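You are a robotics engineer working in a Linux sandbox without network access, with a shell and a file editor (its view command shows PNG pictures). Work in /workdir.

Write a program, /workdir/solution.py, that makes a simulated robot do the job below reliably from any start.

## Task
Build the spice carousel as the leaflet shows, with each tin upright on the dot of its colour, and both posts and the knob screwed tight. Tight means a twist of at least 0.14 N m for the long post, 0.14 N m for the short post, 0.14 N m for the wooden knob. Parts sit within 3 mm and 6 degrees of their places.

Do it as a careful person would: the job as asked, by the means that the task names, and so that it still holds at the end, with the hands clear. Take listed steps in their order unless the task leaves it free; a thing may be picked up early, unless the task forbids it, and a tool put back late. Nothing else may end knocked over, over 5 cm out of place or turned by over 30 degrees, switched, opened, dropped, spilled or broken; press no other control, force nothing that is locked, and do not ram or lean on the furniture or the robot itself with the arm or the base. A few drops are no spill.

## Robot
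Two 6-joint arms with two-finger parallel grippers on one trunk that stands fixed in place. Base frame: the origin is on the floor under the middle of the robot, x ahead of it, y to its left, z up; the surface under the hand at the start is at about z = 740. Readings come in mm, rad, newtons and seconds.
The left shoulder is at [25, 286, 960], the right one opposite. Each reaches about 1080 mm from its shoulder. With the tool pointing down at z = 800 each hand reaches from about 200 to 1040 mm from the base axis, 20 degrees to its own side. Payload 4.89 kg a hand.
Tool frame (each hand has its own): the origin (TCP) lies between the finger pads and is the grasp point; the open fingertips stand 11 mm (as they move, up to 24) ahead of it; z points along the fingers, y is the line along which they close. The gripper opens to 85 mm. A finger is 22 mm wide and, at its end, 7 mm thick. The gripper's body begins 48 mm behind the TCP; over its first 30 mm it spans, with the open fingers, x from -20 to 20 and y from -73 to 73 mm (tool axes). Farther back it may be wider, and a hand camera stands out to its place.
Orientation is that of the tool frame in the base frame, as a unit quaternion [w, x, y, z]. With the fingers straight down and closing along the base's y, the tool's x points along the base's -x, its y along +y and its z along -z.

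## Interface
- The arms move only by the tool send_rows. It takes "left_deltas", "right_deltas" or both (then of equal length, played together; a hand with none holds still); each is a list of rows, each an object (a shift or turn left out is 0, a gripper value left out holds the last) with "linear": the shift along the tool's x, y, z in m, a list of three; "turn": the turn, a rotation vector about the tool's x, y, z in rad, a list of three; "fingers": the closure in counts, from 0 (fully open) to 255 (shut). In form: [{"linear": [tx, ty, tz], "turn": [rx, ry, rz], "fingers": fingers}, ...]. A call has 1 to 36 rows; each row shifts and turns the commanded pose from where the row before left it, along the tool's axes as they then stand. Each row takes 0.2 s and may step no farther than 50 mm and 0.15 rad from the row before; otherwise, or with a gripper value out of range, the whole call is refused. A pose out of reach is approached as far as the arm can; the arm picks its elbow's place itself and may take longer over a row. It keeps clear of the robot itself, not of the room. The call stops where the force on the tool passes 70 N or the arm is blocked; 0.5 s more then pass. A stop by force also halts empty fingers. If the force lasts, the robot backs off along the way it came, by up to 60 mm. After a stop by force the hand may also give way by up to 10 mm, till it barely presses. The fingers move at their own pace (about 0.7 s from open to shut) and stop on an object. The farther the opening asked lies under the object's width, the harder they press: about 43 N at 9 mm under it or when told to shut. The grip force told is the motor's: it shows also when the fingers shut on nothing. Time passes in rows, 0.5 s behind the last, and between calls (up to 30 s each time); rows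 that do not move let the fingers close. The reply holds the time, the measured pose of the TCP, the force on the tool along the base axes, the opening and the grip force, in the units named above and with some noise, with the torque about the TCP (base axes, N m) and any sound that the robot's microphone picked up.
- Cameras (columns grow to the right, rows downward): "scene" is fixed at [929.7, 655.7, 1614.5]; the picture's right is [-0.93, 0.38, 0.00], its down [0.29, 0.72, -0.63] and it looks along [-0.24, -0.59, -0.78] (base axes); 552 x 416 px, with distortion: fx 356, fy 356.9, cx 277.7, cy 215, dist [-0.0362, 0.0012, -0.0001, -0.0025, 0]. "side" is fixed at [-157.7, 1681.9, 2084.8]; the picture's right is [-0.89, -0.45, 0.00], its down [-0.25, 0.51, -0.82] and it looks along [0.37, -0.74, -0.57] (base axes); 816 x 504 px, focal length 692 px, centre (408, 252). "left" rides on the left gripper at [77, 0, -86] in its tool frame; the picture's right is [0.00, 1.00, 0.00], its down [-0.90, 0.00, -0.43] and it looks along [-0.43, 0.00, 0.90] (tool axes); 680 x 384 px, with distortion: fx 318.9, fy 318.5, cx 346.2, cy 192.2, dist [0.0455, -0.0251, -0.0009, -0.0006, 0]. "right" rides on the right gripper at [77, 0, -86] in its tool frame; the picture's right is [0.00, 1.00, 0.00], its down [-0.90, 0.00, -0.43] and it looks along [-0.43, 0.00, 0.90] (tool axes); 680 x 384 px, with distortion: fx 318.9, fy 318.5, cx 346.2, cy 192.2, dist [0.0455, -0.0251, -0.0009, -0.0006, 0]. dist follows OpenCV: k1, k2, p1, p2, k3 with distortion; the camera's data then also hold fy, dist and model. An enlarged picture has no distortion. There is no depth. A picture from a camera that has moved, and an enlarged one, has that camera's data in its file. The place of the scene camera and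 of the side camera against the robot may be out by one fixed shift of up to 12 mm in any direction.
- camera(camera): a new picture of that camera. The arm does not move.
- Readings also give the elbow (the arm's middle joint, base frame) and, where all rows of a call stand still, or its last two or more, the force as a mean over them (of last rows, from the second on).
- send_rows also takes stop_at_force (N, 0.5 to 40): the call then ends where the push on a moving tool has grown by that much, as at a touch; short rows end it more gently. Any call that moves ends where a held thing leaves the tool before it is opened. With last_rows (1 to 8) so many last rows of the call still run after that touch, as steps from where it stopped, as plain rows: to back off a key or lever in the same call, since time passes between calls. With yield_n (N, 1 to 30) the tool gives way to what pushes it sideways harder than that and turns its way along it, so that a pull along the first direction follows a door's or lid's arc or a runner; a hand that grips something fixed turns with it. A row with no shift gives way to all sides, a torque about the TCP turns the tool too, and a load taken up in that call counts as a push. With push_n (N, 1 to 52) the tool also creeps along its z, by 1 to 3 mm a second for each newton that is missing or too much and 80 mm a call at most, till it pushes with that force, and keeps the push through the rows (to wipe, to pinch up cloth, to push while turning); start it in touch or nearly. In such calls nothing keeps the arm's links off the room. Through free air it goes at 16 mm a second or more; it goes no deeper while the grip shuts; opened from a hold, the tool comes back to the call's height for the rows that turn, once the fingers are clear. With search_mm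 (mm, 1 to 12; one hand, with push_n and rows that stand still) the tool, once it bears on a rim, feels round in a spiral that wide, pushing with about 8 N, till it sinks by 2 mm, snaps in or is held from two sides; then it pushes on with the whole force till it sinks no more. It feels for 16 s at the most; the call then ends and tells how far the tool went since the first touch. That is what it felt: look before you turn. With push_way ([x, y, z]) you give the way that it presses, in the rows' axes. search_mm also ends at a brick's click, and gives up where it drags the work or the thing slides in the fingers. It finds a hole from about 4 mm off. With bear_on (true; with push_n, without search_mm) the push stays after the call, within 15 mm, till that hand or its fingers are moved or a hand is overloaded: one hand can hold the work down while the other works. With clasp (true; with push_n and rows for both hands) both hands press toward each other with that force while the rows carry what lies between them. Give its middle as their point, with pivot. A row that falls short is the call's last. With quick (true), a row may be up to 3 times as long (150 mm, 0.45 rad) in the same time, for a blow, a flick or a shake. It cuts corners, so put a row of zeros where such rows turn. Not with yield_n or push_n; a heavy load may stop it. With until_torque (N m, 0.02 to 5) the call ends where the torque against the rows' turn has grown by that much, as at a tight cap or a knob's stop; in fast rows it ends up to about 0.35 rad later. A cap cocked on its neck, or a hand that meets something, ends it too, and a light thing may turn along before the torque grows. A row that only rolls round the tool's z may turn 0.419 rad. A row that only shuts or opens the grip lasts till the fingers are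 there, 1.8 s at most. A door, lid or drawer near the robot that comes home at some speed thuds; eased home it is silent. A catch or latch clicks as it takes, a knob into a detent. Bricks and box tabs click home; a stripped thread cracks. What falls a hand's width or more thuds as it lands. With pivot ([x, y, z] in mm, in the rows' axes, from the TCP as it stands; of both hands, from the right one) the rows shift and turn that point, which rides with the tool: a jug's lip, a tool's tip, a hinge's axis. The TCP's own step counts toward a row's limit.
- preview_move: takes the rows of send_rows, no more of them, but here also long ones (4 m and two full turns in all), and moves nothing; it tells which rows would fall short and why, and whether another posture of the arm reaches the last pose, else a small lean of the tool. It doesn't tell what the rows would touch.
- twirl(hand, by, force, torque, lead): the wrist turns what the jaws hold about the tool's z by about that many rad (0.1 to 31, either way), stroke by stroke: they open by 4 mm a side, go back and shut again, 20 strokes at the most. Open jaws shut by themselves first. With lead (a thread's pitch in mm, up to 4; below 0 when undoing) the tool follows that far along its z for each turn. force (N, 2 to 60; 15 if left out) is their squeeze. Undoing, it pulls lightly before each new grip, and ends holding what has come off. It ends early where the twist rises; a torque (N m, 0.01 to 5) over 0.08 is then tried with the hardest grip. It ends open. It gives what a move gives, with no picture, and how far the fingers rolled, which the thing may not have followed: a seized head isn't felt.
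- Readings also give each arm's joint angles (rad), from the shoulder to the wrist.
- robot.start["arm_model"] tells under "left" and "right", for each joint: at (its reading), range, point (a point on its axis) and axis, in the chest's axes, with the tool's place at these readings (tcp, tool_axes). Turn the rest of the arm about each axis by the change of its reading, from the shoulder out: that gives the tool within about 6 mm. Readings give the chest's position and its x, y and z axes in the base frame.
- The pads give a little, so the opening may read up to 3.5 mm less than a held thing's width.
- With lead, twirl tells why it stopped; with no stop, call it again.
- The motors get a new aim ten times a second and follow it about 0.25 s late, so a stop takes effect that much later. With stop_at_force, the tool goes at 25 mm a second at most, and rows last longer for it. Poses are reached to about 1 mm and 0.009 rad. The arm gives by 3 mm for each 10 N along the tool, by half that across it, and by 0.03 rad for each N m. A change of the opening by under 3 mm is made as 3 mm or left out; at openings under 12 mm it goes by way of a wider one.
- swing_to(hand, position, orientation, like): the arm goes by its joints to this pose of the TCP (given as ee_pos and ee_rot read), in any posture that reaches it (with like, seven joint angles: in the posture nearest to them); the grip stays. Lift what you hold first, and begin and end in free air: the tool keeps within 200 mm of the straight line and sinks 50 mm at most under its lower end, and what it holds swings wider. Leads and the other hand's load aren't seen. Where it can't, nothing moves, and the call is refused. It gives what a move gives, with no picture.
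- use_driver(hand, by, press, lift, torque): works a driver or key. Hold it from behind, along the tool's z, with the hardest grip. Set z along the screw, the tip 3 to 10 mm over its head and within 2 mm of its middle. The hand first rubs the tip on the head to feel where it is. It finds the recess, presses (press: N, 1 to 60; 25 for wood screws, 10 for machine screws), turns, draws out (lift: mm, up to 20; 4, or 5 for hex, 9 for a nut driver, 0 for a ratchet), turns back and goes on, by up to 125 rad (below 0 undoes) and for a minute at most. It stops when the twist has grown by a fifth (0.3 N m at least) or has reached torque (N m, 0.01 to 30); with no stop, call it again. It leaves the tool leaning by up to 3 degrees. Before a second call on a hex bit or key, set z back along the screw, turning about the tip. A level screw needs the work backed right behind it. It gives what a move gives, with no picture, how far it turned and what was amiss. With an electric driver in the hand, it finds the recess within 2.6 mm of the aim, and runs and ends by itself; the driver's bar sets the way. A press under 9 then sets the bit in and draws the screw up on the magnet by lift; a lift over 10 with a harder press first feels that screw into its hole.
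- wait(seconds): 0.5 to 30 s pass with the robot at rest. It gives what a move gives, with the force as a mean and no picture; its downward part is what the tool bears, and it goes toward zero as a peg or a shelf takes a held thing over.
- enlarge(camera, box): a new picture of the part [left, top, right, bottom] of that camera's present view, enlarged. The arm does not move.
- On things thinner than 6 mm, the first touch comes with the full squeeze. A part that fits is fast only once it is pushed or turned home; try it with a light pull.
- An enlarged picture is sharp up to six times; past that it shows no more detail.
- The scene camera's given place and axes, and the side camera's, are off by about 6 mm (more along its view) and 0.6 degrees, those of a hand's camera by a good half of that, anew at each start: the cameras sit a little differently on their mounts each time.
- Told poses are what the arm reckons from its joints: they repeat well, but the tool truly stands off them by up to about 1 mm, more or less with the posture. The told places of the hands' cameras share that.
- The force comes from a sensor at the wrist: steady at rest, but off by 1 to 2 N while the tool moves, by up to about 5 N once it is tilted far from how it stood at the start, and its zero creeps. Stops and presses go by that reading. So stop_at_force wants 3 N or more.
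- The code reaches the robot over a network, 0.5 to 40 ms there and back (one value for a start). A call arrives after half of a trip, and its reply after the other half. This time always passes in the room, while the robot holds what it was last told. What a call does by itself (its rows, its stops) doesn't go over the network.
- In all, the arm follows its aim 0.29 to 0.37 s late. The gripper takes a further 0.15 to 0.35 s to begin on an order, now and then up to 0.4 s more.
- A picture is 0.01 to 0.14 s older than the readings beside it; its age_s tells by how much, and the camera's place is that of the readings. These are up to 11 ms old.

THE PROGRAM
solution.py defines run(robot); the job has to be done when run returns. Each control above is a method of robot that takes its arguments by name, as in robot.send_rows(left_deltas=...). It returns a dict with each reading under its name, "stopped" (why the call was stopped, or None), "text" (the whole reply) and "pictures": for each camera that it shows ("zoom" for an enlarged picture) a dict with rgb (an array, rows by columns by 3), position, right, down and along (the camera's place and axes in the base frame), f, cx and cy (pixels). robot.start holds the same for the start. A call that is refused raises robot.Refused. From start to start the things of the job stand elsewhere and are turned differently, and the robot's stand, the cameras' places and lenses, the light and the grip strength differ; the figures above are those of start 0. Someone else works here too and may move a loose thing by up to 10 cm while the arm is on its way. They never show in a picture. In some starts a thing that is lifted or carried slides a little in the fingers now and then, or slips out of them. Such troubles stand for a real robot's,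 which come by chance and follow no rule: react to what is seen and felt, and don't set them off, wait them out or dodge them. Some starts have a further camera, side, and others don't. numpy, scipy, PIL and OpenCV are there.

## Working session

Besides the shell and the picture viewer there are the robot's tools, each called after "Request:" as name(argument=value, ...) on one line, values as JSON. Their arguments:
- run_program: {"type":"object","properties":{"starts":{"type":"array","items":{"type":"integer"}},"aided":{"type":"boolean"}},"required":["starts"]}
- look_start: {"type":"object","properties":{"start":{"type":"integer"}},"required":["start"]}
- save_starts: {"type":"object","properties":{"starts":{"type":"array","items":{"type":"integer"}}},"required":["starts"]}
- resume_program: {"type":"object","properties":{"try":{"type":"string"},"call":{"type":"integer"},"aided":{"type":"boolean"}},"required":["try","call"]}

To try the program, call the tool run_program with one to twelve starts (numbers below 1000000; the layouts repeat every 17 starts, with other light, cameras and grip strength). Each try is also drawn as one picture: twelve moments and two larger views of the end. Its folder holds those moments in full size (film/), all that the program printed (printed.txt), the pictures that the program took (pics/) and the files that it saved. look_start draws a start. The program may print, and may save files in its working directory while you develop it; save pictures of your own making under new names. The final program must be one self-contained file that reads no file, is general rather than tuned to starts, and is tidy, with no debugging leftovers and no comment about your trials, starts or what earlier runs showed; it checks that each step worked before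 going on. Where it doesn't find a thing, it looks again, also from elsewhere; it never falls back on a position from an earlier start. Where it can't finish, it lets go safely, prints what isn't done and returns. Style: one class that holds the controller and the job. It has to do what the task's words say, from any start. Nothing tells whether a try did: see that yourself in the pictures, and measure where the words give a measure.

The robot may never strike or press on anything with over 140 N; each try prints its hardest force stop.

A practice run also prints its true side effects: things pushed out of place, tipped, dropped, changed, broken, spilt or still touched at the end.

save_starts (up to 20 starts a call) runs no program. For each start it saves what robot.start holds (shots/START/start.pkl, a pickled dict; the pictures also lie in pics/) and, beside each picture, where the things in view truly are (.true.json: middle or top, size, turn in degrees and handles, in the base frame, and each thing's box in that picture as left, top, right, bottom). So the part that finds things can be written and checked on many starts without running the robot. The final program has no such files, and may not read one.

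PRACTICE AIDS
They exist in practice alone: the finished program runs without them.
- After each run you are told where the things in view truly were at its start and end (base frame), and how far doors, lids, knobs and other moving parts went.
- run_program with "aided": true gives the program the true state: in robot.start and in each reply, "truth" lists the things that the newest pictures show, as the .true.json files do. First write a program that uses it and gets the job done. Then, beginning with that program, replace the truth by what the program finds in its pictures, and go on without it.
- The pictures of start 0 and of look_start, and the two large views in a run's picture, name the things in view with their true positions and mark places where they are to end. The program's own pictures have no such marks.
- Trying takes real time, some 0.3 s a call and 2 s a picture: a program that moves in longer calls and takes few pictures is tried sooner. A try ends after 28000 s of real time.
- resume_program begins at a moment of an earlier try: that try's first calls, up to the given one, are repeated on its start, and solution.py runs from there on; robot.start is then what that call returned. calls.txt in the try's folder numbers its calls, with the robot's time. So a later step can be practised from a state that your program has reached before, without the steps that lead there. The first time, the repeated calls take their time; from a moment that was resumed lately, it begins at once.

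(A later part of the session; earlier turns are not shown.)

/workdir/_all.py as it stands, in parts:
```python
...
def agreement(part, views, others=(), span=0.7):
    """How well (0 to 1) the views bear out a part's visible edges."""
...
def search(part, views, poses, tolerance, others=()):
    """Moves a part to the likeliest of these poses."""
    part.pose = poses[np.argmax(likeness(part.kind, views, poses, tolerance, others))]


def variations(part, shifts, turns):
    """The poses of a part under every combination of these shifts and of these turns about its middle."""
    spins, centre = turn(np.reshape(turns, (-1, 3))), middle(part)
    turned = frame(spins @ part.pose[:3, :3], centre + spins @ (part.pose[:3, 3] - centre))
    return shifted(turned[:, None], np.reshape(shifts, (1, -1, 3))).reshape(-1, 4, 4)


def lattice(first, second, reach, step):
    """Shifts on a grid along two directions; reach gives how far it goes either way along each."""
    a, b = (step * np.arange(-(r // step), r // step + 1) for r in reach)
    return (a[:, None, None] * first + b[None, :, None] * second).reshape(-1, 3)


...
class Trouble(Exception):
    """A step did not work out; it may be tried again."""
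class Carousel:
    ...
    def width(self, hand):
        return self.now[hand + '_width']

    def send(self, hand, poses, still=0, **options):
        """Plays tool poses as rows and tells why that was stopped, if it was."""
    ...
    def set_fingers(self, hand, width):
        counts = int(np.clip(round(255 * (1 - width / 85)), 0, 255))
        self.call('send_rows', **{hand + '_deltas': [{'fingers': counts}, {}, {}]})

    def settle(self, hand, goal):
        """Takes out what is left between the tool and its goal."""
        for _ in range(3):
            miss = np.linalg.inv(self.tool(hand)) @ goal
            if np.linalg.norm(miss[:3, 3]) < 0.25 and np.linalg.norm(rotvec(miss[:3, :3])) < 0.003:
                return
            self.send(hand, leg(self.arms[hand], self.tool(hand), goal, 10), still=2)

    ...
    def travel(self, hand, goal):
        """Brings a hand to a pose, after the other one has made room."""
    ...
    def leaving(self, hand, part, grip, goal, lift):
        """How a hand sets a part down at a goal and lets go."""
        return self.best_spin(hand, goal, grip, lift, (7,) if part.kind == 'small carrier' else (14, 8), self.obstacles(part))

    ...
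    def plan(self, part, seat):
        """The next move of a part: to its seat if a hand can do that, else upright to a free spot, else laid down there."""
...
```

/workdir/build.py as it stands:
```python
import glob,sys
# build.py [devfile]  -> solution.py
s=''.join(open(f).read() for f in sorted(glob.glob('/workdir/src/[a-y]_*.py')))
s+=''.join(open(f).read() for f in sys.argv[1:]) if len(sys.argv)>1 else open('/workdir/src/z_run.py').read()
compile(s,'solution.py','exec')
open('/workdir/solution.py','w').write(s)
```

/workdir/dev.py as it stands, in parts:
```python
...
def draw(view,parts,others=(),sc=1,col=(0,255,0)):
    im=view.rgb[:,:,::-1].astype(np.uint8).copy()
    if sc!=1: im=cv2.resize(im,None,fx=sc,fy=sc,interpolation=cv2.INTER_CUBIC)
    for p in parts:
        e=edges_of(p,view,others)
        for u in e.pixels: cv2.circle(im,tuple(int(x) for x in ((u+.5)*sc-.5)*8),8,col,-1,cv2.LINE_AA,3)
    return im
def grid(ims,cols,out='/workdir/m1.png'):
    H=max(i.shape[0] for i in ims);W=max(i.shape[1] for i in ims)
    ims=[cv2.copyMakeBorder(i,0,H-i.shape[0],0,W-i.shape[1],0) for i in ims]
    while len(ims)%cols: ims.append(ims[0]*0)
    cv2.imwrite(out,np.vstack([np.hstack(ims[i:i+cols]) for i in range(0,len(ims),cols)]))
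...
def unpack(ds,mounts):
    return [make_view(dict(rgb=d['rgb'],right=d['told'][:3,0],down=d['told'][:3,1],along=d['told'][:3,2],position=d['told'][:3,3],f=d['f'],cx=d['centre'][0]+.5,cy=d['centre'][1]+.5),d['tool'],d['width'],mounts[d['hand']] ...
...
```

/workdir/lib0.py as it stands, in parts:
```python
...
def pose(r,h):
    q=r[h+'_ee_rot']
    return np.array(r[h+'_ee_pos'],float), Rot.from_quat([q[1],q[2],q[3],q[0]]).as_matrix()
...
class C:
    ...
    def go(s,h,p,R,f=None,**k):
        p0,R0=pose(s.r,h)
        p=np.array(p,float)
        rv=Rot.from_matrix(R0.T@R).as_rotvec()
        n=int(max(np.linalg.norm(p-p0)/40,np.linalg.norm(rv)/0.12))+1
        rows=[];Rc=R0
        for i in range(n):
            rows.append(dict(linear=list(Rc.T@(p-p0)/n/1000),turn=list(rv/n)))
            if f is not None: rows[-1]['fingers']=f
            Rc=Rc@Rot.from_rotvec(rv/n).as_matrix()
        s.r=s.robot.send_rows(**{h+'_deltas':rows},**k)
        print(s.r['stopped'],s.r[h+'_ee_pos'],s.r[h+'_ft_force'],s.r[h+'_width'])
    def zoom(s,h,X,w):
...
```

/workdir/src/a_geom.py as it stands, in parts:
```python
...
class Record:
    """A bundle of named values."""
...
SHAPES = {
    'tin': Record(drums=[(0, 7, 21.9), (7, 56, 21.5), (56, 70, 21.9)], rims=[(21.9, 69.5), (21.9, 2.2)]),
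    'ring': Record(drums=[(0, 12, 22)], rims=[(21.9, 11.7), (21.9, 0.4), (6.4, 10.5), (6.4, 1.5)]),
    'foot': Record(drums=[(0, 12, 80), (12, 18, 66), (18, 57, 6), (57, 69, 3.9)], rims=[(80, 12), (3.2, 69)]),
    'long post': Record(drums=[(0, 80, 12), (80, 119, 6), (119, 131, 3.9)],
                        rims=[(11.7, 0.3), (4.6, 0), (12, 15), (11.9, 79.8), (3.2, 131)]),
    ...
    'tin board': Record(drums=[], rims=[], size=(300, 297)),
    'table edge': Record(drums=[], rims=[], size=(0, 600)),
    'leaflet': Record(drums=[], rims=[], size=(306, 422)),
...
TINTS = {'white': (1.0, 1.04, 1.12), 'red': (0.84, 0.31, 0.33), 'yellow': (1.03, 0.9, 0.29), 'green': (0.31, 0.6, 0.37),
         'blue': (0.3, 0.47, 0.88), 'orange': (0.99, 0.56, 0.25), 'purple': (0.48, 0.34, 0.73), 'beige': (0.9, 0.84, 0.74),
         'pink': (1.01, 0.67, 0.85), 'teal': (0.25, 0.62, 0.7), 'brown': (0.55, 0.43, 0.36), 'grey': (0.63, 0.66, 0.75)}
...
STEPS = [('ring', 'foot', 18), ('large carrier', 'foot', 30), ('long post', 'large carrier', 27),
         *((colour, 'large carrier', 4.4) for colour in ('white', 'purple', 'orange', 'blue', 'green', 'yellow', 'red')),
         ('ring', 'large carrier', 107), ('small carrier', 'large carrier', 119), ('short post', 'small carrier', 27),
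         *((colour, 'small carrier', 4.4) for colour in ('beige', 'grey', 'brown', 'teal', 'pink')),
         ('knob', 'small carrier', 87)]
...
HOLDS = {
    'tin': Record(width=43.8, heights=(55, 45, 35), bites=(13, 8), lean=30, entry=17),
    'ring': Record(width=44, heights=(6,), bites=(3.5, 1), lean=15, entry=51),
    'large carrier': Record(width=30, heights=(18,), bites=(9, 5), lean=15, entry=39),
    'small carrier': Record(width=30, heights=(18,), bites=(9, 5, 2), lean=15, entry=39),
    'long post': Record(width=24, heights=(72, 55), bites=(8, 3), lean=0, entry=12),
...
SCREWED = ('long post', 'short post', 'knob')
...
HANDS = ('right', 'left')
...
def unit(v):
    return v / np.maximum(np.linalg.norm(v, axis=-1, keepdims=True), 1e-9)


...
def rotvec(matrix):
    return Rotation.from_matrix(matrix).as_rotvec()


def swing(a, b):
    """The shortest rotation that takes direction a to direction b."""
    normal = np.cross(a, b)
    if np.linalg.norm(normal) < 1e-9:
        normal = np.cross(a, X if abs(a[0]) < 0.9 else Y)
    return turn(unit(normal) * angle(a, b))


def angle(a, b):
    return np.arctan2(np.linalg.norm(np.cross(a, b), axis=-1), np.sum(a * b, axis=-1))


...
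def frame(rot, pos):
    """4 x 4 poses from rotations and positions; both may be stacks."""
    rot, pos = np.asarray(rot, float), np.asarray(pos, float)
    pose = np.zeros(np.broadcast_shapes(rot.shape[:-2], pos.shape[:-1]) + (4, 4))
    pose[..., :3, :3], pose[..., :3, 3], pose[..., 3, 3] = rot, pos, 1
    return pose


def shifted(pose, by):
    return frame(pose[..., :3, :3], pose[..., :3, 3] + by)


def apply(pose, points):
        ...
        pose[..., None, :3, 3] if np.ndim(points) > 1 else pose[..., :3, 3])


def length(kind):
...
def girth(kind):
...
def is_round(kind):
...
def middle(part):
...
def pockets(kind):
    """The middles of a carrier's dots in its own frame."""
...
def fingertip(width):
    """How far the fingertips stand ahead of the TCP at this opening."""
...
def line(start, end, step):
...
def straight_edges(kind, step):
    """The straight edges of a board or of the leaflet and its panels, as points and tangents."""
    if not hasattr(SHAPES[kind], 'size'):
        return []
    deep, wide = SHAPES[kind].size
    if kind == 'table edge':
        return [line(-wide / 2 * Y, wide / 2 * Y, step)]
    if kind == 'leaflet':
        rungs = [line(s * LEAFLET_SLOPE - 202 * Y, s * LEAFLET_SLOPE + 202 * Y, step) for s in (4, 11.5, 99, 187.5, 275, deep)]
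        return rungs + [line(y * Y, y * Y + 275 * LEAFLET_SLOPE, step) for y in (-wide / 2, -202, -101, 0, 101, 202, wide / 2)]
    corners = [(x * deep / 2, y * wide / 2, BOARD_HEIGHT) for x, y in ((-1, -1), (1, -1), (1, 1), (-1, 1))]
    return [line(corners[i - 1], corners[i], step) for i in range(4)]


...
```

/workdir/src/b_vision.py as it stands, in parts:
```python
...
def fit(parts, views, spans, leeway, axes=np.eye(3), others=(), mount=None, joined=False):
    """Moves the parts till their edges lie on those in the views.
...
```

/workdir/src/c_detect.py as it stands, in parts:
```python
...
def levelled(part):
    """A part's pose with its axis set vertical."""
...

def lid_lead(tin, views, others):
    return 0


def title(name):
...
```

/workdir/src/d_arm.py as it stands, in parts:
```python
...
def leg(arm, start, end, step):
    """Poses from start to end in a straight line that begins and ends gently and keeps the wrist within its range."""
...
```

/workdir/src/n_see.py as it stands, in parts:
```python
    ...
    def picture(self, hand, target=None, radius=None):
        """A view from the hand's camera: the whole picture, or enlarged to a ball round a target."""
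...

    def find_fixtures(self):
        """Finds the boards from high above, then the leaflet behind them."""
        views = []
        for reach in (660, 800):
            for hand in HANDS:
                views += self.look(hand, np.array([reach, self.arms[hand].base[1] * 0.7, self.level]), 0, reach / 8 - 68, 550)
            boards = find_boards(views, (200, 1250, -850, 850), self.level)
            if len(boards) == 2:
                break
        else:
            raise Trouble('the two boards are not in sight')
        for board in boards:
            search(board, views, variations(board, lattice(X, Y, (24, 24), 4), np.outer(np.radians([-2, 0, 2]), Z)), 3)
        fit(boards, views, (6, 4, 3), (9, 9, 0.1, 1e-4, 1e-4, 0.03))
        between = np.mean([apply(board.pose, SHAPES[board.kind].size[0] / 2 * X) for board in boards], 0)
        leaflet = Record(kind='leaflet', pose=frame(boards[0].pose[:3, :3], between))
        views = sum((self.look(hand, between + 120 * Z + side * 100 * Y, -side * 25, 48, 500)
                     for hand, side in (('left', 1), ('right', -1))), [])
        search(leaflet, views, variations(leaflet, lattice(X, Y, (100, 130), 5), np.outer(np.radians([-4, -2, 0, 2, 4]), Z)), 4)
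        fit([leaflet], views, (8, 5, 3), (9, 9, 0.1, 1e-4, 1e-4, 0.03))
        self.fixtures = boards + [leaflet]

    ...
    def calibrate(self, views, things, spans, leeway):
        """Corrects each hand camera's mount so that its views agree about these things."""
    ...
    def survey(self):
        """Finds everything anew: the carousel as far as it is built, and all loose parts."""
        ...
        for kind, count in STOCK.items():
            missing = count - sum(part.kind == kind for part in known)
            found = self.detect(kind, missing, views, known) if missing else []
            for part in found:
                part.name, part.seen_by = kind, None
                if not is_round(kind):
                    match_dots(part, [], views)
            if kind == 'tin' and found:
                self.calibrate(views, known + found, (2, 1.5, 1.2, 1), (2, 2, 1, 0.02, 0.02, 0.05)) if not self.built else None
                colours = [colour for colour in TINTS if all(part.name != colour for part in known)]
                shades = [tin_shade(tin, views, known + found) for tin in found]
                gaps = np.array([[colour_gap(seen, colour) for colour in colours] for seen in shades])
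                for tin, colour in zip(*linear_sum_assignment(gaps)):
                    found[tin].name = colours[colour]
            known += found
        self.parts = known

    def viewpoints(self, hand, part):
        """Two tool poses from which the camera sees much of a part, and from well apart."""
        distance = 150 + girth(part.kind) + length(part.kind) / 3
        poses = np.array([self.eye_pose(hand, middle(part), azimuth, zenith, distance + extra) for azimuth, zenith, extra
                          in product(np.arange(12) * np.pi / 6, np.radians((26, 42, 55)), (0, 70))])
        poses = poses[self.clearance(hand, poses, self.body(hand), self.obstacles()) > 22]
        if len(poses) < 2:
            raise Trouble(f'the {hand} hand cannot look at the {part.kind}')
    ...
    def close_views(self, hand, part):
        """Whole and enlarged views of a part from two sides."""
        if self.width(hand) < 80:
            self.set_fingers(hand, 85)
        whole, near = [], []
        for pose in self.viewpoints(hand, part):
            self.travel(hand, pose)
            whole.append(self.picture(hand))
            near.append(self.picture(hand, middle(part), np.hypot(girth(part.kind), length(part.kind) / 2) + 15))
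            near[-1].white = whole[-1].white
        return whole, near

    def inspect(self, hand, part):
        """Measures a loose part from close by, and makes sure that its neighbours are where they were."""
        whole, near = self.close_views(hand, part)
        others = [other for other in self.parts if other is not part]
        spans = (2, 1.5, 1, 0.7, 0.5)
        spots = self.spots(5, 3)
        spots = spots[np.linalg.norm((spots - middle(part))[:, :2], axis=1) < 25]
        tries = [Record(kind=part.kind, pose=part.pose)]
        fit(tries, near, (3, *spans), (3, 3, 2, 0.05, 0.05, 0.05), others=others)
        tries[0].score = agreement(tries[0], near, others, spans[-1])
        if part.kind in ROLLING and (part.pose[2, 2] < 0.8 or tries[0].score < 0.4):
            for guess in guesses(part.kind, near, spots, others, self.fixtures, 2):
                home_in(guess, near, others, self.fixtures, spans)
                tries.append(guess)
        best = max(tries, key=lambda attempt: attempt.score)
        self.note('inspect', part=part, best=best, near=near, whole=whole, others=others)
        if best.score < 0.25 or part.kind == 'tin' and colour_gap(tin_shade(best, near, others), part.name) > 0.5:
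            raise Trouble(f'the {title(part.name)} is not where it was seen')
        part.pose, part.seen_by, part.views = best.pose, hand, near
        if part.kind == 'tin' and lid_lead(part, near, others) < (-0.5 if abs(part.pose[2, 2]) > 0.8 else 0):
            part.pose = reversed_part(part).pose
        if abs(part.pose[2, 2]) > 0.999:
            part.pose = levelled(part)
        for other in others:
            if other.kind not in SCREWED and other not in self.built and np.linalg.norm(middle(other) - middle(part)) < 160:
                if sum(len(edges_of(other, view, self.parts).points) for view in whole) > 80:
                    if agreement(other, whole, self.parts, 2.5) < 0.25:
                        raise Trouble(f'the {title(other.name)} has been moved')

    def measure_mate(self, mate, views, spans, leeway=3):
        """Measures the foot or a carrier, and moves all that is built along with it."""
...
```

```bash
cd /workdir && cat > src/p_job.py <<'E'

    # Handling

    def glide(self, hand, goal, step, **options):
        """Moves a tool in a straight line and tells why that was stopped, if it was."""
        return self.send(hand, leg(self.arms[hand], self.tool(hand), goal, step), still=2, **options)

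    def pick(self, part, move):
        """Takes a part and lifts it clear."""
        hand, take = move.hand, move.take
        hover = shifted(take.tool, 35 * Z)
        self.set_fingers(hand, take.opening)
        self.travel(hand, hover)
        view = self.picture(hand, middle(part), extent(part.kind))
        self.note('hover', part=part, views=[view])
        if agreement(part, [view], self.parts, 1.5) < 0.25:
            raise Trouble(f'the {title(part.name)} has been moved')
        if self.glide(hand, take.tool, 3, stop_at_force=5):
            self.glide(hand, hover, 10)
            raise Trouble(f'the fingers met something at the {title(part.name)}')
        self.settle(hand, take.tool)
        self.set_fingers(hand, move.grip.width - 11)
        self.note('closed', hand=hand)
        part.seen_by = None
        if abs(self.width(hand) + 1.5 - move.grip.width) > 3.5:
            self.set_fingers(hand, take.opening)
            self.glide(hand, hover, 10)
            raise Trouble(f'the fingers did not close on the {title(part.name)}')
        self.load = Record(part=part, hand=hand, width=move.grip.width, pose=centred(part.kind, np.linalg.inv(self.tool(hand)) @ part.pose))
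        self.glide(hand, hover, 6)
        self.measure_load()

    def measure_load(self):
        """Measures how the part sits in the fingers."""
        load = self.load
        hand, part, tool = load.hand, load.part, self.tool(load.hand)
        part.pose = tool @ load.pose
        if abs(self.width(hand) + 1.5 - load.width) > 3.5:
            self.load = None
            raise Trouble(f'the {title(part.name)} has slipped out of the fingers')
        view = self.picture(hand, middle(part), extent(part.kind))
        x, y, z = tool[:3, :3].T
        tries = [Record(kind=part.kind, pose=part.pose), Record(kind=part.kind, pose=part.pose)]
        search(tries[1], [view], variations(part, lattice(x, z, (12, 12), 1.5), np.outer(np.arange(-6, 7) * 0.05, y)), 1)
        for attempt in tries:
            fit([attempt], [view], (2, 1.5, 1, 0.7, 0.5), (2, 0.4, 2, 0.004, 0.05, 0.004 if is_round(part.kind) else 0.05), tool[:3, :3])
            attempt.score = agreement(attempt, [view], (), 0.5)
        best = tries[tries[1].score > tries[0].score + 0.05]
        self.note('load', part=part, tries=tries, views=[view], tool=tool)
        part.pose, load.pose = best.pose, np.linalg.inv(tool) @ best.pose

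    def approach(self, goal, lift):
        """Carries the held part over a goal; gives the tool pose that sets it there and the opening that lets it go."""
        load = self.load
        way = self.leaving(load.hand, load.part, Record(pose=np.linalg.inv(load.pose), width=load.width), goal, lift)
        if np.isinf(way.cost):
            raise Trouble(f'the {title(load.part.name)} cannot be set down as it is held')
        self.travel(load.hand, shifted(way.tool, lift * Z))
        aim = way.tool @ load.pose
        self.measure_load()
        return aim, way.opening

    def let_go(self, opening, lift):
        """Opens the fingers and lifts the hand off the part."""
        load, self.load = self.load, None
        load.part.pose = self.tool(load.hand) @ load.pose
        self.set_fingers(load.hand, opening)
        self.glide(load.hand, shifted(self.tool(load.hand), lift * Z), 8)

    def set_down(self, goal):
        """Sets the held part down on the table or a board."""
        hand = self.load.hand
        aim, opening = self.approach(goal, 30)
        tool = aim @ np.linalg.inv(self.load.pose)
        if not self.glide(hand, shifted(tool, 6 * Z), 4, stop_at_force=4):
            self.glide(hand, shifted(tool, -6 * Z), 1, stop_at_force=4)
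        self.note('down', hand=hand, tool=tool)
        self.let_go(opening, 35)

    def insert(self, tool, depth):
        """Lowers the held part till the tool is within a depth of its goal and the part bears on its seat."""
        hand = self.load.hand
        for _ in range(4):
            stopped = self.glide(hand, shifted(tool, -5 * Z), 1.5, stop_at_force=7)
            above = self.tool(hand)[2, 3] - tool[2, 3]
            self.note('insert', hand=hand, tool=tool)
            if not stopped:
                raise Trouble(f'the {title(self.load.part.name)} found nothing to rest on')
            if above < depth:
                return
            way = -self.tool(hand)[2, :3]
            self.send(hand, self.tool(hand)[None], still=4, push_n=10, search_mm=4, push_way=way.tolist())
            self.note('search', hand=hand, tool=tool)
            tool = shifted(tool, (self.tool(hand) - tool)[:3, 3] * [1, 1, 0])
        raise Trouble(f'the {title(self.load.part.name)} does not go home')

    def fit_part(self, seat, mate):
        """Brings the held part to its seat."""
        hand, part = self.load.hand, self.load.part
        lift = HOLDS[part.kind].entry + 14
        aim, opening = self.approach(seat, lift)
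        self.note('over', hand=hand, mate=mate)
        tool = aim @ np.linalg.inv(self.load.pose)
        self.glide(hand, shifted(tool, (lift - 8) * Z), 4)
        self.settle(hand, shifted(tool, (lift - 8) * Z))
        self.insert(tool, 13 if part.kind in SCREWED else 2.5)
        if part.kind in SCREWED:
            self.screw(tool)
        self.let_go(opening, lift)

    def screw(self, tool):
        hand = self.load.hand
        self.note('screw', hand=hand, tool=tool)

    def check_mate(self, hand, mate):
        whole, near = self.close_views(hand, mate)
        before = mate.pose
        score = self.measure_mate(mate, near, (3, 2, 1.5, 1, 0.7, 0.5))
        self.note('mate', part=mate, before=before, score=score, views=near)
        if score < 0.25:
            raise Trouble(f'the {mate.kind} is not where it was')
        mate.seen_by = hand

    def do_step(self, name, mate_name, height):
        """Brings a part to its seat, by way of free spots if need be."""
        mate = next(part for part in self.built if part.name == mate_name)
        loose = [part for part in self.parts if part.name == name and part not in self.built]
        if not loose:
            raise Trouble(f'the {title(name)} is not in sight')
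        part = min(loose, key=lambda part: np.linalg.norm(middle(part) - middle(mate)))
        for _ in range(10):
            move = self.plan(part, seat_of(name, mate, height))
            self.note('plan', part=part, move=move)
            if move.direct and mate.seen_by != move.hand:
                self.check_mate(move.hand, mate)
            if part.seen_by != move.hand:
                self.inspect(move.hand, part)
                continue
            self.pick(part, move)
            if not move.direct:
                self.set_down(move.goal)
                continue
            self.fit_part(seat_of(name, mate, height), mate)
            part.mate, mate.seen_by = mate, None
            part.pose = levelled(part)
            self.built.append(part)
            return
        raise Trouble(f'the {title(name)} could not be brought to its place')
E
python - <<'E'
f='/workdir/src/c_detect.py'; s=open(f).read()
s=s.replace('''def lid_lead(''','''def extent(kind):
    """The radius of a ball round a part's middle that holds it with room to spare."""
    return np.hypot(girth(kind), length(kind) / 2) + 15


def centred(kind, pose):
    """A part's pose in the tool frame once the fingers have set it square and midway between them."""
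    part, axis = Record(kind=kind, pose=pose), pose[:3, 2]
    part.pose = variations(part, 0 * Z, rotvec(swing(axis, unit(axis * ([0, 1, 0] if abs(axis[1]) > 0.7 else [1, 0, 1])))))[0]
    return shifted(part.pose, -middle(part) * Y)


def seat_of(name, mate, height):
    """The pose in which a part belongs: on its dot, or so high on its mate's axis."""
    at = pockets(mate.kind)[SHAPES[mate.kind].colours.index(name)] * [1, 1, 0] if name in TINTS else 0 * Z
    return frame(np.eye(3), apply(mate.pose, at + height * Z))


def lid_lead(''')
open(f,'w').write(s)
f='/workdir/src/n_see.py'; s=open(f).read()
s=s.replace("np.hypot(girth(part.kind), length(part.kind) / 2) + 15))","extent(part.kind)))")
s=s.replace("""                self.calibrate(views, known + found, (2, 1.5, 1.2, 1), (2, 2, 1, 0.02, 0.02, 0.05)) if not self.built else None
""","""                if not self.built:
                    self.calibrate(views, known + found, (2, 1.5, 1.2, 1), (2, 2, 1, 0.02, 0.02, 0.05))
""")
s=s.replace("""        self.parts = known

""","""        self.parts = known
        for part in known:
            if abs(part.pose[2, 2]) > 0.998:
                part.pose = levelled(part)
            if part.kind == 'foot' and not self.built:
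                part.mate = None
                self.built.append(part)

""")
s=s.replace("part.pose, part.seen_by, part.views = best.pose, hand, near","part.pose, part.seen_by = best.pose, hand")
open(f,'w').write(s)
f='/workdir/src/a_geom.py'; s=open(f).read()
s=s.replace("'small carrier': Record(width=30, heights=(18,), bites=(9, 5, 2), lean=15","'small carrier': Record(width=30, heights=(18,), bites=(2, 0, -2), lean=15")
open(f,'w').write(s)
E
cat > devruns/base.py <<'E'


import pickle, time, os, sys, traceback
np.set_printoptions(precision=2, suppress=True, linewidth=200)
def pack(c, v):
    return dict(rgb=v.rgb.astype(np.uint8), told=v.told, f=v.f, centre=v.centre, tool=v.tool, width=v.width, white=v.white,
                hand='left' if v.mount is c.mounts['left'] else 'right')
def plain(c, o):
    if isinstance(o, Record):
        if hasattr(o, 'rgb'): return pack(c, o)
        return {k: plain(c, v) for k, v in vars(o).items() if k not in ('mate', 'views')}
    if isinstance(o, (list, tuple)): return [plain(c, v) for v in o]
    if isinstance(o, dict): return {k: plain(c, v) for k, v in o.items()}
    return o
class Counter:
    def __init__(self, robot): self.r, self.n, self.start, self.Refused = robot, 0, robot.start, robot.Refused
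    def __getattr__(self, k):
        def f(**a):
            self.n += 1
            return getattr(self.r, k)(**a)
        return f
def diff(a, b, axes=np.eye(3)):
    return '%s %.1fdeg' % (((middle(Record(kind=a.kind, pose=b)) - middle(a)) @ axes).round(1), np.degrees(angle(a.pose[:3, 2], b[:3, 2])))
class Dev(Carousel):
    k = 0
    keep = ('inspect', 'load', 'mate', 'hover', 'over')
    def say(self, *a): print('[%d %.0fs]' % (self.robot.n, self.now['t']), *a, flush=True)
    def note(self, what, **d):
        D = Record(**d); self.k += 1; hand = d.get('hand')
        if what == 'plan': self.say('plan', D.part.name, D.move.hand, D.move.grip.name, 'direct' if D.move.direct else D.move.goal[:3, 3], 'cost %.1f open %.0f room %.1f' % (D.move.cost, D.move.take.opening, D.move.take.room))
        elif what == 'inspect': self.say(' inspect', D.part.name, diff(D.part, D.best.pose), 'score %.2f' % D.best.score, 'at', middle(D.best), 'az %.3f' % D.best.pose[2, 2])
        elif what == 'hover':
            t = Record(kind=D.part.kind, pose=D.part.pose); fit([t], D.views, (2, 1.5, 1, .7, .5), (2, 2, .3, .002, .002, .002), others=[p for p in self.parts if p is not D.part])
            self.say(' hover %.2f' % agreement(D.part, D.views, self.parts, 1.5), diff(D.part, t.pose))
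        elif what == 'closed': self.say(' closed w %.1f grip %.0f' % (self.width(hand), self.now[hand + '_grip_force']), 'F', self.now[hand + '_ft_force'])
        elif what == 'load': self.say(' load', *['%s s%.2f |' % (diff(D.part, t.pose, D.tool[:3, :3]), t.score) for t in D.tries])
        elif what == 'mate': self.say(' mate', D.part.name, (D.part.pose - D.before)[:3, 3], 'yaw %.1f' % np.degrees(rotvec(D.part.pose[:3, :3] @ D.before[:3, :3].T)[2]), 'score %.2f' % D.score, 'at', D.part.pose[:3, 3])
        elif what == 'over':
            d['views'] = [self.picture(hand)]; self.say(' over %.2f' % agreement(D.mate, d['views'], self.parts, 1.5))
        elif 'tool' in d: self.say(' ' + what, (self.tool(hand) - D.tool)[:3, 3], 'F', self.now[hand + '_ft_force'], 'T', self.now[hand + '_torque'], 'w', self.width(hand), self.now['stopped'], self.now['text'][:200].split('\nt:')[0] if what != 'insert' else '')
        else: self.say(what, d)
        if what in self.keep:
            pickle.dump(plain(self, dict(d, what=what, mounts=self.mounts, parts=self.parts, fixtures=self.fixtures)), open('n%03d_%s.pkl' % (self.k, what), 'wb'))
    def save(self, tag):
        idx = lambda p: None if p is None else self.parts.index(p)
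        st = dict(parts=[dict(plain(self, p), mate=idx(getattr(p, 'mate', None))) for p in self.parts], built=[idx(p) for p in self.built], fixtures=plain(self, self.fixtures),
                  mounts=self.mounts, arms=plain(self, self.arms), lenses=plain(self, self.lenses), tours=self.tours, busy=self.busy, n=self.robot.n, k=self.k,
                  load=self.load and dict(vars(self.load), part=idx(self.load.part)))
        pickle.dump(st, open('state_%s.pkl' % tag, 'wb')); self.say('saved', tag)
    @classmethod
    def restore(cls, robot, f):
        st = pickle.load(open(f, 'rb')); c = cls.__new__(cls); c.robot, c.now = Counter(robot), dict(robot.start); c.robot.n = st['n']; c.k = st['k']
        c.parts = [Record(**p) for p in st['parts']]
        for p in c.parts: p.mate = None if p.mate is None else c.parts[p.mate]
        c.built = [c.parts[i] for i in st['built']]; c.fixtures = [Record(**p) for p in st['fixtures']]; c.mounts = st['mounts']
        c.arms = {h: Record(**a) for h, a in st['arms'].items()}; c.level = 740.; c.tours = st['tours']; c.busy = st['busy']
        c.lenses = {h: Record(**l, mount=c.mounts[h], size=np.array(l['rgb'].shape[1::-1])) for h, l in st['lenses'].items()}
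        c.load = st['load'] and Record(**dict(st['load'], part=c.parts[st['load']['part']]))
        return c
E
cat > devruns/r1.py <<'E'
def run(robot):
    c = Dev(Counter(robot))
    for w in (60, 40, 20, 85):
        c.set_fingers('left', w); print(w, c.width('left'))
    c.survey(); c.save('0')
    print(c.mounts)
    for i, step in enumerate(STEPS[:2]):
        c.do_step(*step); c.save(str(i + 1))
E
python build.py devruns/base.py devruns/r1.py && echo ok
```

```text
ok
```

Request:
run_program(starts=[0])

```text
start 0: the program ran to its end; ended at 246 s after 119 calls; force stops 0; side effects: none; picture: runs/011_start0/film.png
truly, at the start (base frame, mm): carousel foot middle [690.0, 4.0, 775.0], turned -131.0 degrees; bearing ring middle [870.0, 39.0, 746.0], turned -153.0 degrees; red spice tin middle [549.0, -250.0, 775.0], turned 27.0 degrees; yellow spice tin middle [658.0, -169.0, 784.0], turned -90.0 degrees; green spice tin middle [796.0, -167.0, 784.0], turned 110.0 degrees; blue spice tin middle [555.0, -354.0, 775.0], turned 165.0 degrees; orange spice tin middle [874.0, -240.0, 784.0], turned 128.0 degrees; purple spice tin middle [816.0, -330.0, 784.0], turned 6.0 degrees; white spice tin middle [656.0, -456.0, 779.0], turned -56.0 degrees; large carrier middle [924.0, 364.0, 762.0], turned -86.0 degrees; bearing ring middle [554.0, 415.0, 746.0], turned 172.0 degrees; pink spice tin middle [732.0, -317.0, 784.0], turned -90.0 degrees; teal spice tin middle [732.0, -169.0, 784.0], turned -90.0 degrees; brown spice tin middle [644.0, -275.0, 784.0], turned 91.0 degrees; grey spice tin middle [732.0, -243.0, 784.0], turned -90.0 degrees; beige spice tin middle [751.0, -414.0, 784.0], turned 129.0 degrees
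truly, at the end (base frame, mm): carousel foot middle [690.0, 4.0, 775.0], turned -131.0 degrees; bearing ring middle [691.0, 4.0, 764.0], turned -162.0 degrees; red spice tin middle [549.0, -250.0, 775.0], turned 27.0 degrees; yellow spice tin middle [658.0, -169.0, 784.0], turned -90.0 degrees; green spice tin middle [796.0, -167.0, 784.0], turned 110.0 degrees; blue spice tin middle [555.0, -354.0, 775.0], turned 165.0 degrees; orange spice tin middle [874.0, -240.0, 784.0], turned 128.0 degrees; purple spice tin middle [816.0, -330.0, 784.0], turned 6.0 degrees; white spice tin middle [656.0, -456.0, 779.0], turned -56.0 degrees; large carrier middle [691.0, 4.0, 783.0], turned -119.0 degrees; bearing ring middle [554.0, 415.0, 746.0], turned 172.0 degrees; pink spice tin middle [732.0, -317.0, 784.0], turned -90.0 degrees; teal spice tin middle [732.0, -169.0, 784.0], turned -90.0 degrees; brown spice tin middle [644.0, -275.0, 784.0], turned 91.0 degrees; grey spice tin middle [732.0, -243.0, 784.0], turned -90.0 degrees; beige spice tin middle [751.0, -414.0, 784.0], turned 129.0 degrees
.74, -0.  ,  0.  , -0.  ]), 'left': array([ 0.87,  0.09,  3.55,  0.01, -0.  ,  0.01])}
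[51 97s] plan ring left (0, 6, 1) direct cost 5.9 open 62 room 16.5
[57 136s]  mate foot [ 0.04  0.08 -0.4 ] yaw 0.0 score 0.79 at [688.98   2.65 739.48]
[63 145s]  inspect ring [-0.1 -0.9 -1.7] 0.6deg score 0.77 at [869.01  37.06 744.8 ] az 1.000
[63 145s] plan ring left (0, 6, 1) direct cost 5.7 open 62 room 11.4
[66 149s]  hover 0.86 [-0.1  0.1  0.2] 0.0deg
[71 159s]  closed w 42.3 grip 36 F [0.5, 0.5, -0.1]
[73 161s]  load [ 0.6 -1.4 -1.1] 0.6deg s0.68 | [ 0.6 -1.4 -1.1] 0.6deg s0.68 |
[75 166s]  load [-0.4 -0.4 -0.2] 1.1deg s0.78 | [-0.6 -0.4  0. ] 0.7deg s0.78 |
[76 166s]  over 0.81
[81 176s]  insert [-0.18 -0.36 37.27] F [-0.6, 1.2, -1.1] T [-0.08, 0.04, 0.0] w 42.3 stopped in row 18 (left hand): the force on the tool changed by as much as was asked; the commanded pose now lies on the row's line, as far along as the tool got 
[82 179s]  search [-0.08 -0.26  0.27] F [0.1, -0.1, 0.4] T [0.05, 0.0, 0.02] w 42.3 stopped in row 5 (left hand): it sank and bears again, or is held from two sides; the commanded pose is now the measured one t: 179.3
left_ee_pos: [690.0, 3.8, 783.9]
left_ee_rot: [0.014, 0.233, 0.972, -0.002]
left_ft_force: [0.1, -0.1, 0.4]
left_mean force: [-1.02, 1.09, 2.91]
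left_torque: [0.05, 0.0, 0.02]
left_width: 42.
[83 181s]  insert [ 0.1  -0.1   0.27] F [-0.2, 0.1, 0.6] T [-0.01, -0.01, 0.02] w 42.3 stopped in row 5 (left hand): the force on the tool changed by as much as was asked; the commanded pose now lies on the row's line, as far along as the tool got 
[85 186s] saved 1
[85 186s] plan large carrier left (0, 18, 5) direct cost 4.8 open 48 room 9.0
[92 196s]  mate foot [-0.05  0.01 -0.35] yaw 0.2 score 0.79 at [688.93   2.66 739.13]
[98 206s]  inspect large carrier [-0.2 -0.  -0.5] 0.0deg score 0.83 at [922.76 362.56 761.12] az 1.000
[98 206s] plan large carrier left (0, 18, 5) direct cost 4.3 open 48 room 9.0
[101 210s]  hover 0.89 [0.1 0.2 0.1] 0.0deg
[106 219s]  closed w 30.1 grip 43 F [-0.1, 0.4, 0.2]
[108 222s]  load [-0.2 -1.  -0.3] 0.0deg s0.82 | [-0.2 -1.  -0.3] 0.0deg s0.82 |
[110 229s]  load [-0.6 -0.6 -0. ] 0.1deg s0.83 | [-0.6 -0.6 -0. ] 0.1deg s0.83 |
[111 229s]  over 0.00
[117 242s]  insert [0.26 0.21 0.54] F [0.1, 0.5, -2.8] T [-0.06, 0.0, 0.02] w 30.1 stopped in row 14 (left hand): the force on the tool changed by as much as was asked; the commanded pose now lies on the row's line, as far along as the tool got 
[119 246s] saved 2
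```

```bash
cd /workdir && export OMP_NUM_THREADS=1 OPENBLAS_NUM_THREADS=1 && head -c 700 runs/011_start0/printed.txt; ls runs/011_start0; cat >> dev.py <<'E'
def loadnote(f,mounts=None):
    d=pickle.load(open(f,'rb')); mounts=mounts or d['mounts']
    def conv(o):
        if isinstance(o,dict) and 'rgb' in o:
            v=unpack([o],mounts)[0]; v.white=o['white']; return v
        if isinstance(o,dict) and 'pose' in o: return Record(**o)
        if isinstance(o,list): return [conv(x) for x in o]
        return o
    return Record(**{k:conv(v) for k,v in d.items()})
E
cat > t9.py <<'E'
from dev import *
np.set_printoptions(precision=4)
fs=sorted(glob.glob('runs/011_start0/n*.pkl'))
m=pickle.load(open(fs[0],'rb'))['mounts']; print(m)
N=[loadnote(f,m) for f in fs]
ims=[]
for n in N:
    vs=n.near if n.what=='inspect' else n.views
    for v in vs:
        p=n.best if n.what=='inspect' else n.tries[0] if n.what=='load' else n.mate if n.what=='over' else n.part
        print(n.what,p.kind,'yaw %.0f tilt %.0f'%(np.degrees(np.arctan2(-v.tool[1,0],-v.tool[0,0])),np.degrees(angle(v.tool[:3,2],-Z))),v.rgb.shape,round(v.f))
        ims.append(cv2.resize(draw(v,[p]),(480,271)))
grid(ims,4)
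E
python t9.py
```

```text
60 60.5
40 40.2
20 20.3
85 85.0
[51 97s] saved 0
{'right': array([ 1.59, -2.  ,  4.74, -0.  ,  0.  , -0.  ]), 'left': array([ 0.87,  0.09,  3.55,  0.01, -0.  ,  0.01])}
[51 97s] plan ring left (0, 6, 1) direct cost 5.9 open 62 room 16.5
[57 136s]  mate foot [ 0.04  0.08 -0.4 ] yaw 0.0 score 0.79 at [688.98   2.65 739.48]
[63 145s]  inspect ring [-0.1 -0.9 -1.7] 0.6deg score 0.77 at [869.01  37.06 744.8 ] az 1.000
[63 145s] plan ring left (0, 6, 1) direct cost 5.7 open 62 room 11.4
[66 149s]  hover 0.86 [-0.1  0.1  0.2] 0.0deg
[71 159s]  closed w 42.3 grip 36 F [0.5, 0.5, -0.1]
[73 161s]  load [ 0.6 -1.4 -1.1] 0.6deg s0.68 | [ 0.6 -1.4 -1.1] 0.6deg s0.68 |
[75 166s]  load [-0.4 -0.4 -0.2] 1.1calls.txt
film
film.png
n002_mate.pkl
n003_inspect.pkl
n005_hover.pkl
n007_load.pkl
n008_load.pkl
n009_over.pkl
n014_mate.pkl
n015_inspect.pkl
n017_hover.pkl
n019_load.pkl
n020_load.pkl
n021_over.pkl
pics
printed.txt
solution.py
state_0.pkl
state_1.pkl
state_2.pkl
{'right': array([ 1.5871, -2.0003,  4.7359, -0.0044,  0.0021, -0.0022]), 'left': array([ 0.8693,  0.092 ,  3.5472,  0.0068, -0.002 ,  0.0084])}
mate foot yaw -30 tilt 1 (385, 680, 3) 475
mate foot yaw -150 tilt 1 (385, 680, 3) 475
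inspect ring yaw -150 tilt 1 (385, 680, 3) 883
inspect ring yaw -30 tilt 0 (385, 680, 3) 880
hover ring yaw -18 tilt 0 (385, 680, 3) 812
load ring yaw -18 tilt 0 (385, 680, 3) 651
load ring yaw -27 tilt 1 (385, 680, 3) 643
over foot yaw -27 tilt 1 (385, 680, 3) 323
mate foot yaw -30 tilt 1 (385, 680, 3) 475
mate foot yaw -150 tilt 0 (385, 680, 3) 476
inspect large carrier yaw -120 tilt 1 (385, 680, 3) 420
inspect large carrier yaw 0 tilt 0 (385, 680, 3) 422
hover large carrier yaw 6 tilt 0 (385, 680, 3) 323
load large carrier yaw 6 tilt 0 (385, 680, 3) 323
load large carrier yaw -26 tilt 0 (385, 680, 3) 323
over foot yaw -26 tilt 0 (385, 680, 3) 323
```

View /workdir/m1.png

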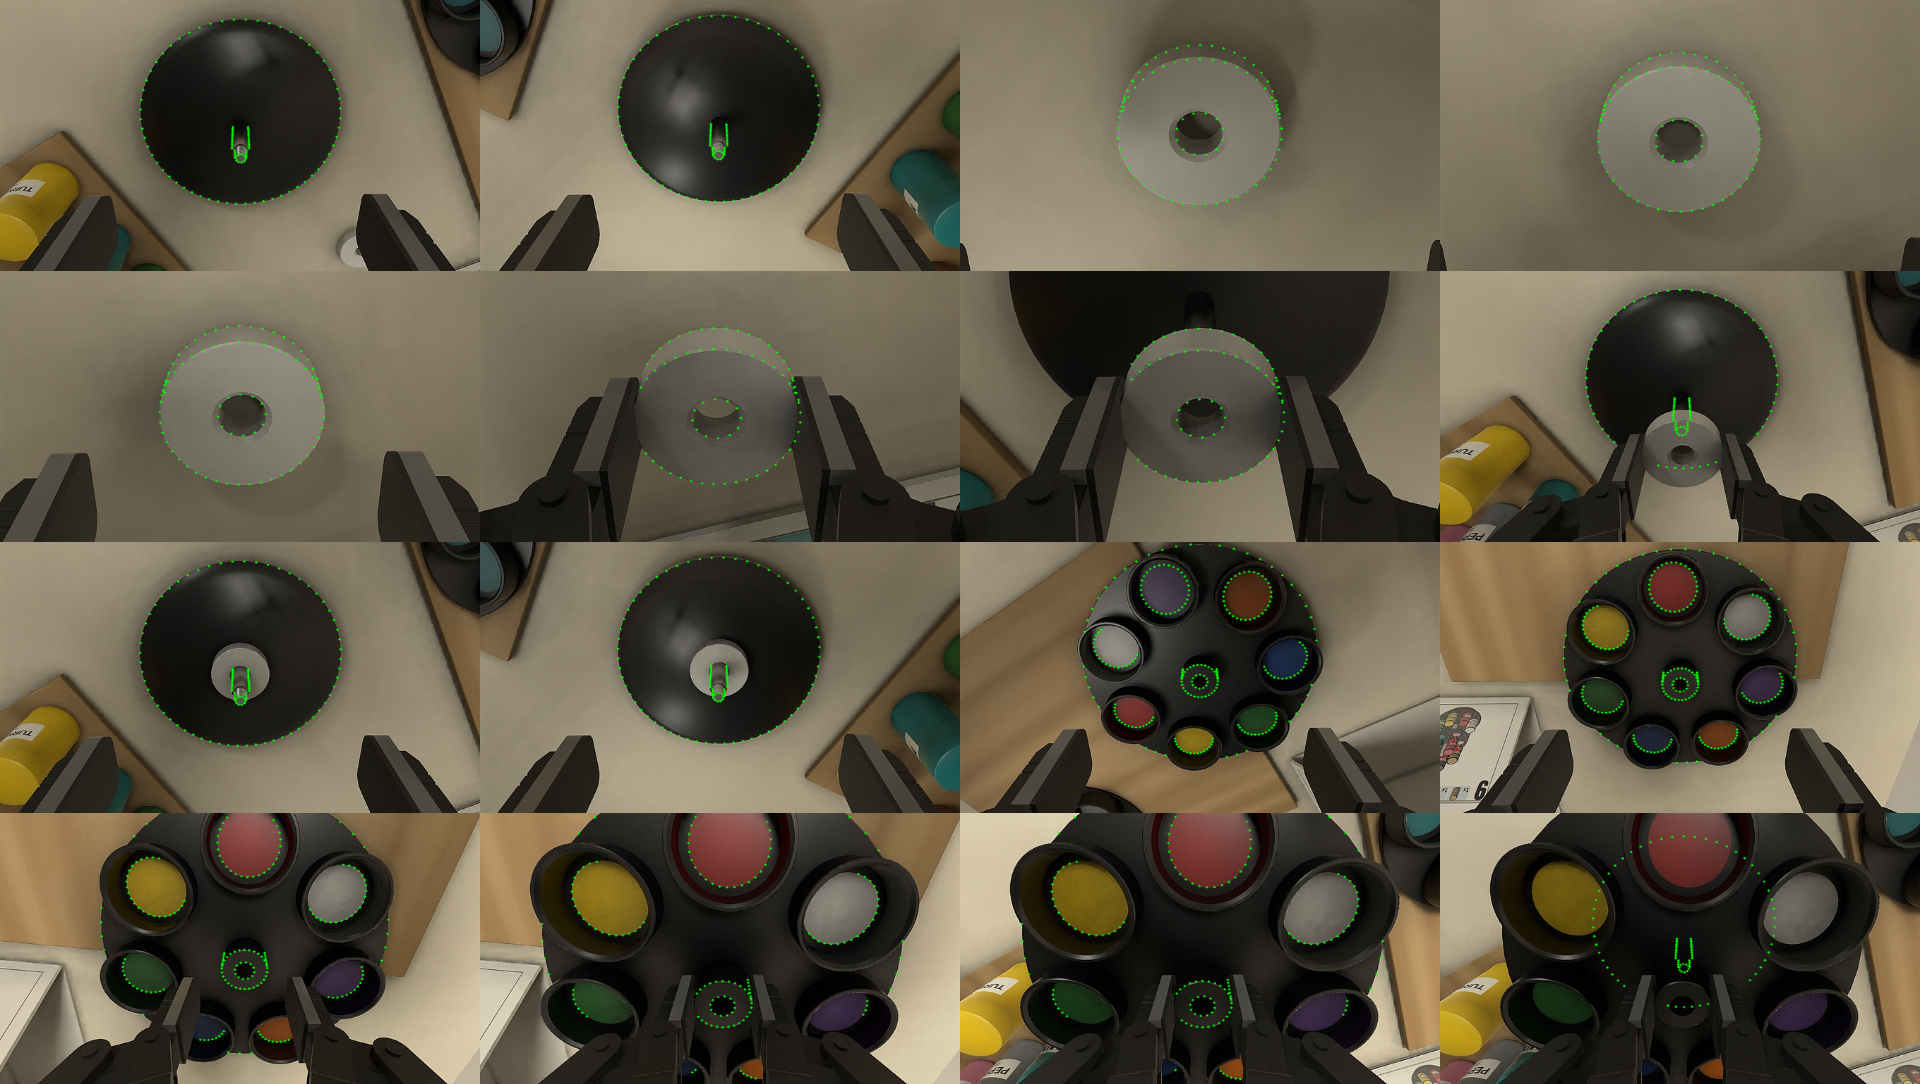

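```bash
cd /workdir && export OMP_NUM_THREADS=1 OPENBLAS_NUM_THREADS=1 && cat > t9.py <<'E'
from dev import *
np.set_printoptions(precision=4)
fs=sorted(glob.glob('runs/011_start0/n*.pkl'))
m=pickle.load(open(fs[0],'rb'))['mounts']
N=[loadnote(f,m) for f in fs]
foot=N[0].part; ring=N[1].best; car=N[7].best
views=N[0].views+N[1].near+N[2].views+N[5].views+N[7].near+N[8].views
print(m['left'],[agreement(p,views,span=.5) for p in (foot,ring,car)])
for k in range(2):
    fit([foot,ring,car],views,(1,.7,.5,.5,.5),(3,3,3,.01,.01,.05),mount=m['left'])
    print(m['left'],[agreement(p,views,span=.5) for p in (foot,ring,car)],[p.pose[:3,3] for p in (foot,ring,car)])
for n in (N[3],N[4],N[9],N[10]):
    p=n.tries[0]; fit([p],n.views,(2,1,.7,.5,.5),(3,3,3,.01,.01,.05)); print(p.kind,(np.linalg.inv(n.tool)@p.pose)[:3,2:].T)
E
python t9.py
```

```text
[ 0.8693  0.092   3.5472  0.0068 -0.002   0.0084] [0.7095751975569491, 0.7689953612375138, 0.8290267101260177]
[ 1.2285  0.3088  3.6268  0.0075 -0.0031  0.0063] [0.7067825635861837, 0.8323966123048494, 0.8219943866929804] [array([688.9675,   2.6472, 739.3714]), array([869.1681,  37.265 , 739.0164]), array([922.8138, 362.688 , 748.2559])]
[ 1.2306  0.3474  3.5619  0.0075 -0.0031  0.0063] [0.7068419007907292, 0.8319651120770322, 0.8215802202948891] [array([688.9685,   2.647 , 739.4424]), array([869.1592,  37.2517, 739.0861]), array([922.8153, 362.6888, 748.3316])]
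ring [[-0.0126 -0.0037 -0.9999]
 [ 1.3615 -1.2666 26.2702]]
ring [[-0.0336  0.0005 -0.9994]
 [ 1.07   -1.5227 26.0447]]
large carrier [[-0.0034  0.0003 -1.    ]
 [-0.3238 -0.8191 36.4412]]
large carrier [[-0.0045 -0.0003 -1.    ]
 [-0.9083 -1.3517 36.3949]]
```

```bash
cd /workdir && export OMP_NUM_THREADS=1 OPENBLAS_NUM_THREADS=1 && python - <<'E'
f='/workdir/src/a_geom.py'; s=open(f).read()
s=s.replace("""    'table edge': Record(""","""    'fingers': Record(drums=[], rims=[], size=(22, 85)),
    'table edge': Record(""")
s=s.replace("""    if kind == 'table edge':
        return [line(-wide / 2 * Y, wide / 2 * Y, step)]
""","""    if kind == 'table edge':
        return [line(-wide / 2 * Y, wide / 2 * Y, step)]
    if kind == 'fingers':
        near, far, tip = deep / 2, -deep / 2, fingertip(wide)
        chains = [[(near, y * 1.14, tip), (near, y, tip), (far, y, tip), (far, y, tip - 30)] for y in (-wide / 2, wide / 2)]
        return [line(chain[i], chain[i + 1], 1.5) for chain in chains for i in range(3)]
""")
open(f,'w').write(s)
E
cat > t10.py <<'E'
from dev import *
import sys
ims=[]
for f in sorted(glob.glob('runs/009_*')+glob.glob('runs/010_*')):
    d=pickle.load(open(f+'/survey.pkl','rb')); m=pickle.load(open(f+'/found.pkl','rb'))['mounts']
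    V=unpack(d['views'],m); out=f[5:]
    for h in HANDS:
        vs=[v for v in V if v.mount is m[h]]; offs=[]
        for v in vs:
            w=Record(**dict(vars(v),tool=shifted(v.tool,1000*Z)))
            p=Record(kind='fingers',pose=v.tool)
            fit([p],[w],(4,3,2,1.5,1,.7),(4,4,4,1e-4,1e-4,1e-4),v.tool[:3,:3]); offs.append([*(np.linalg.inv(v.tool)@p.pose)[:3,3],agreement(p,[w])])
        if len(ims)<4: ims.append(draw(w,[p],sc=3)[750:,400:1650])
        out+=' %s %s +-%s'%(h,np.median(offs,0),np.std(offs,0)[:3])
    print(out)
grid(ims,1)
E
python t10.py
```

```text
009_start2 right [ 0.18  0.16 -0.51  0.72] +-[1.17 0.7  1.11] left [ 1.05  0.79 -0.45  0.7 ] +-[0.85 0.52 0.71]
009_start4 right [ 0.61  0.54 -0.93  0.76] +-[0.31 0.28 0.27] left [ 1.81  0.95 -0.02  0.75] +-[0.56 0.68 0.2 ]
010_start17 right [-0.7  -0.34 -0.23  0.74] +-[0.37 0.32 0.16] left [-1.07  0.05 -0.39  0.75] +-[0.79 0.9  0.5 ]
010_start18 right [ 0.56  0.65 -0.35  0.77] +-[0.31 0.18 0.11] left [1.63 0.39 0.03 0.74] +-[0.35 0.63 0.22]
010_start22 right [ 0.34  1.25 -0.57  0.76] +-[0.54 0.3  0.13] left [ 2.27  0.61 -0.64  0.71] +-[0.6  0.78 0.22]
010_start23 right [ 0.1  -0.42 -0.64  0.74] +-[0.23 0.15 0.2 ] left [-0.71 -1.11 -0.02  0.74] +-[0.54 0.56 0.17]
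010_start24 right [ 0.54 -0.34 -0.37  0.72] +-[0.3  0.21 0.06] left [ 0.05  0.26 -0.94  0.71] +-[0.3  0.55 0.2 ]
010_start27 right [-0.32  0.15  0.28  0.74] +-[0.41 0.36 0.16] left [ 0.22  1.22 -0.4   0.7 ] +-[0.75 0.51 0.21]
010_start29 right [ 1.5   0.46 -0.01  0.77] +-[0.27 0.36 0.26] left [ 1.02 -1.46  0.44  0.75] +-[0.73 0.5  0.2 ]
010_start30 right [ 0.46  0.27 -0.67  0.77] +-[0.18 0.31 0.12] left [ 0.69 -0.64 -0.64  0.71] +-[0.48 0.35 0.14]
010_start31 right [ 0.56 -0.01  0.06  0.73] +-[0.19 0.28 0.13] left [ 0.71 -1.18  0.04  0.77] +-[0.55 0.41 0.13]
010_start32 right [ 0.92  0.4  -0.43  0.76] +-[0.34 0.44 0.14] left [ 1.65 -1.46 -0.12  0.69] +-[0.7  0.79 0.59]
010_start33 right [-0.03  0.1   0.1   0.75] +-[0.21 0.31 0.13] left [-0.2   1.18 -0.11  0.68] +-[0.64 0.46 0.15]
```

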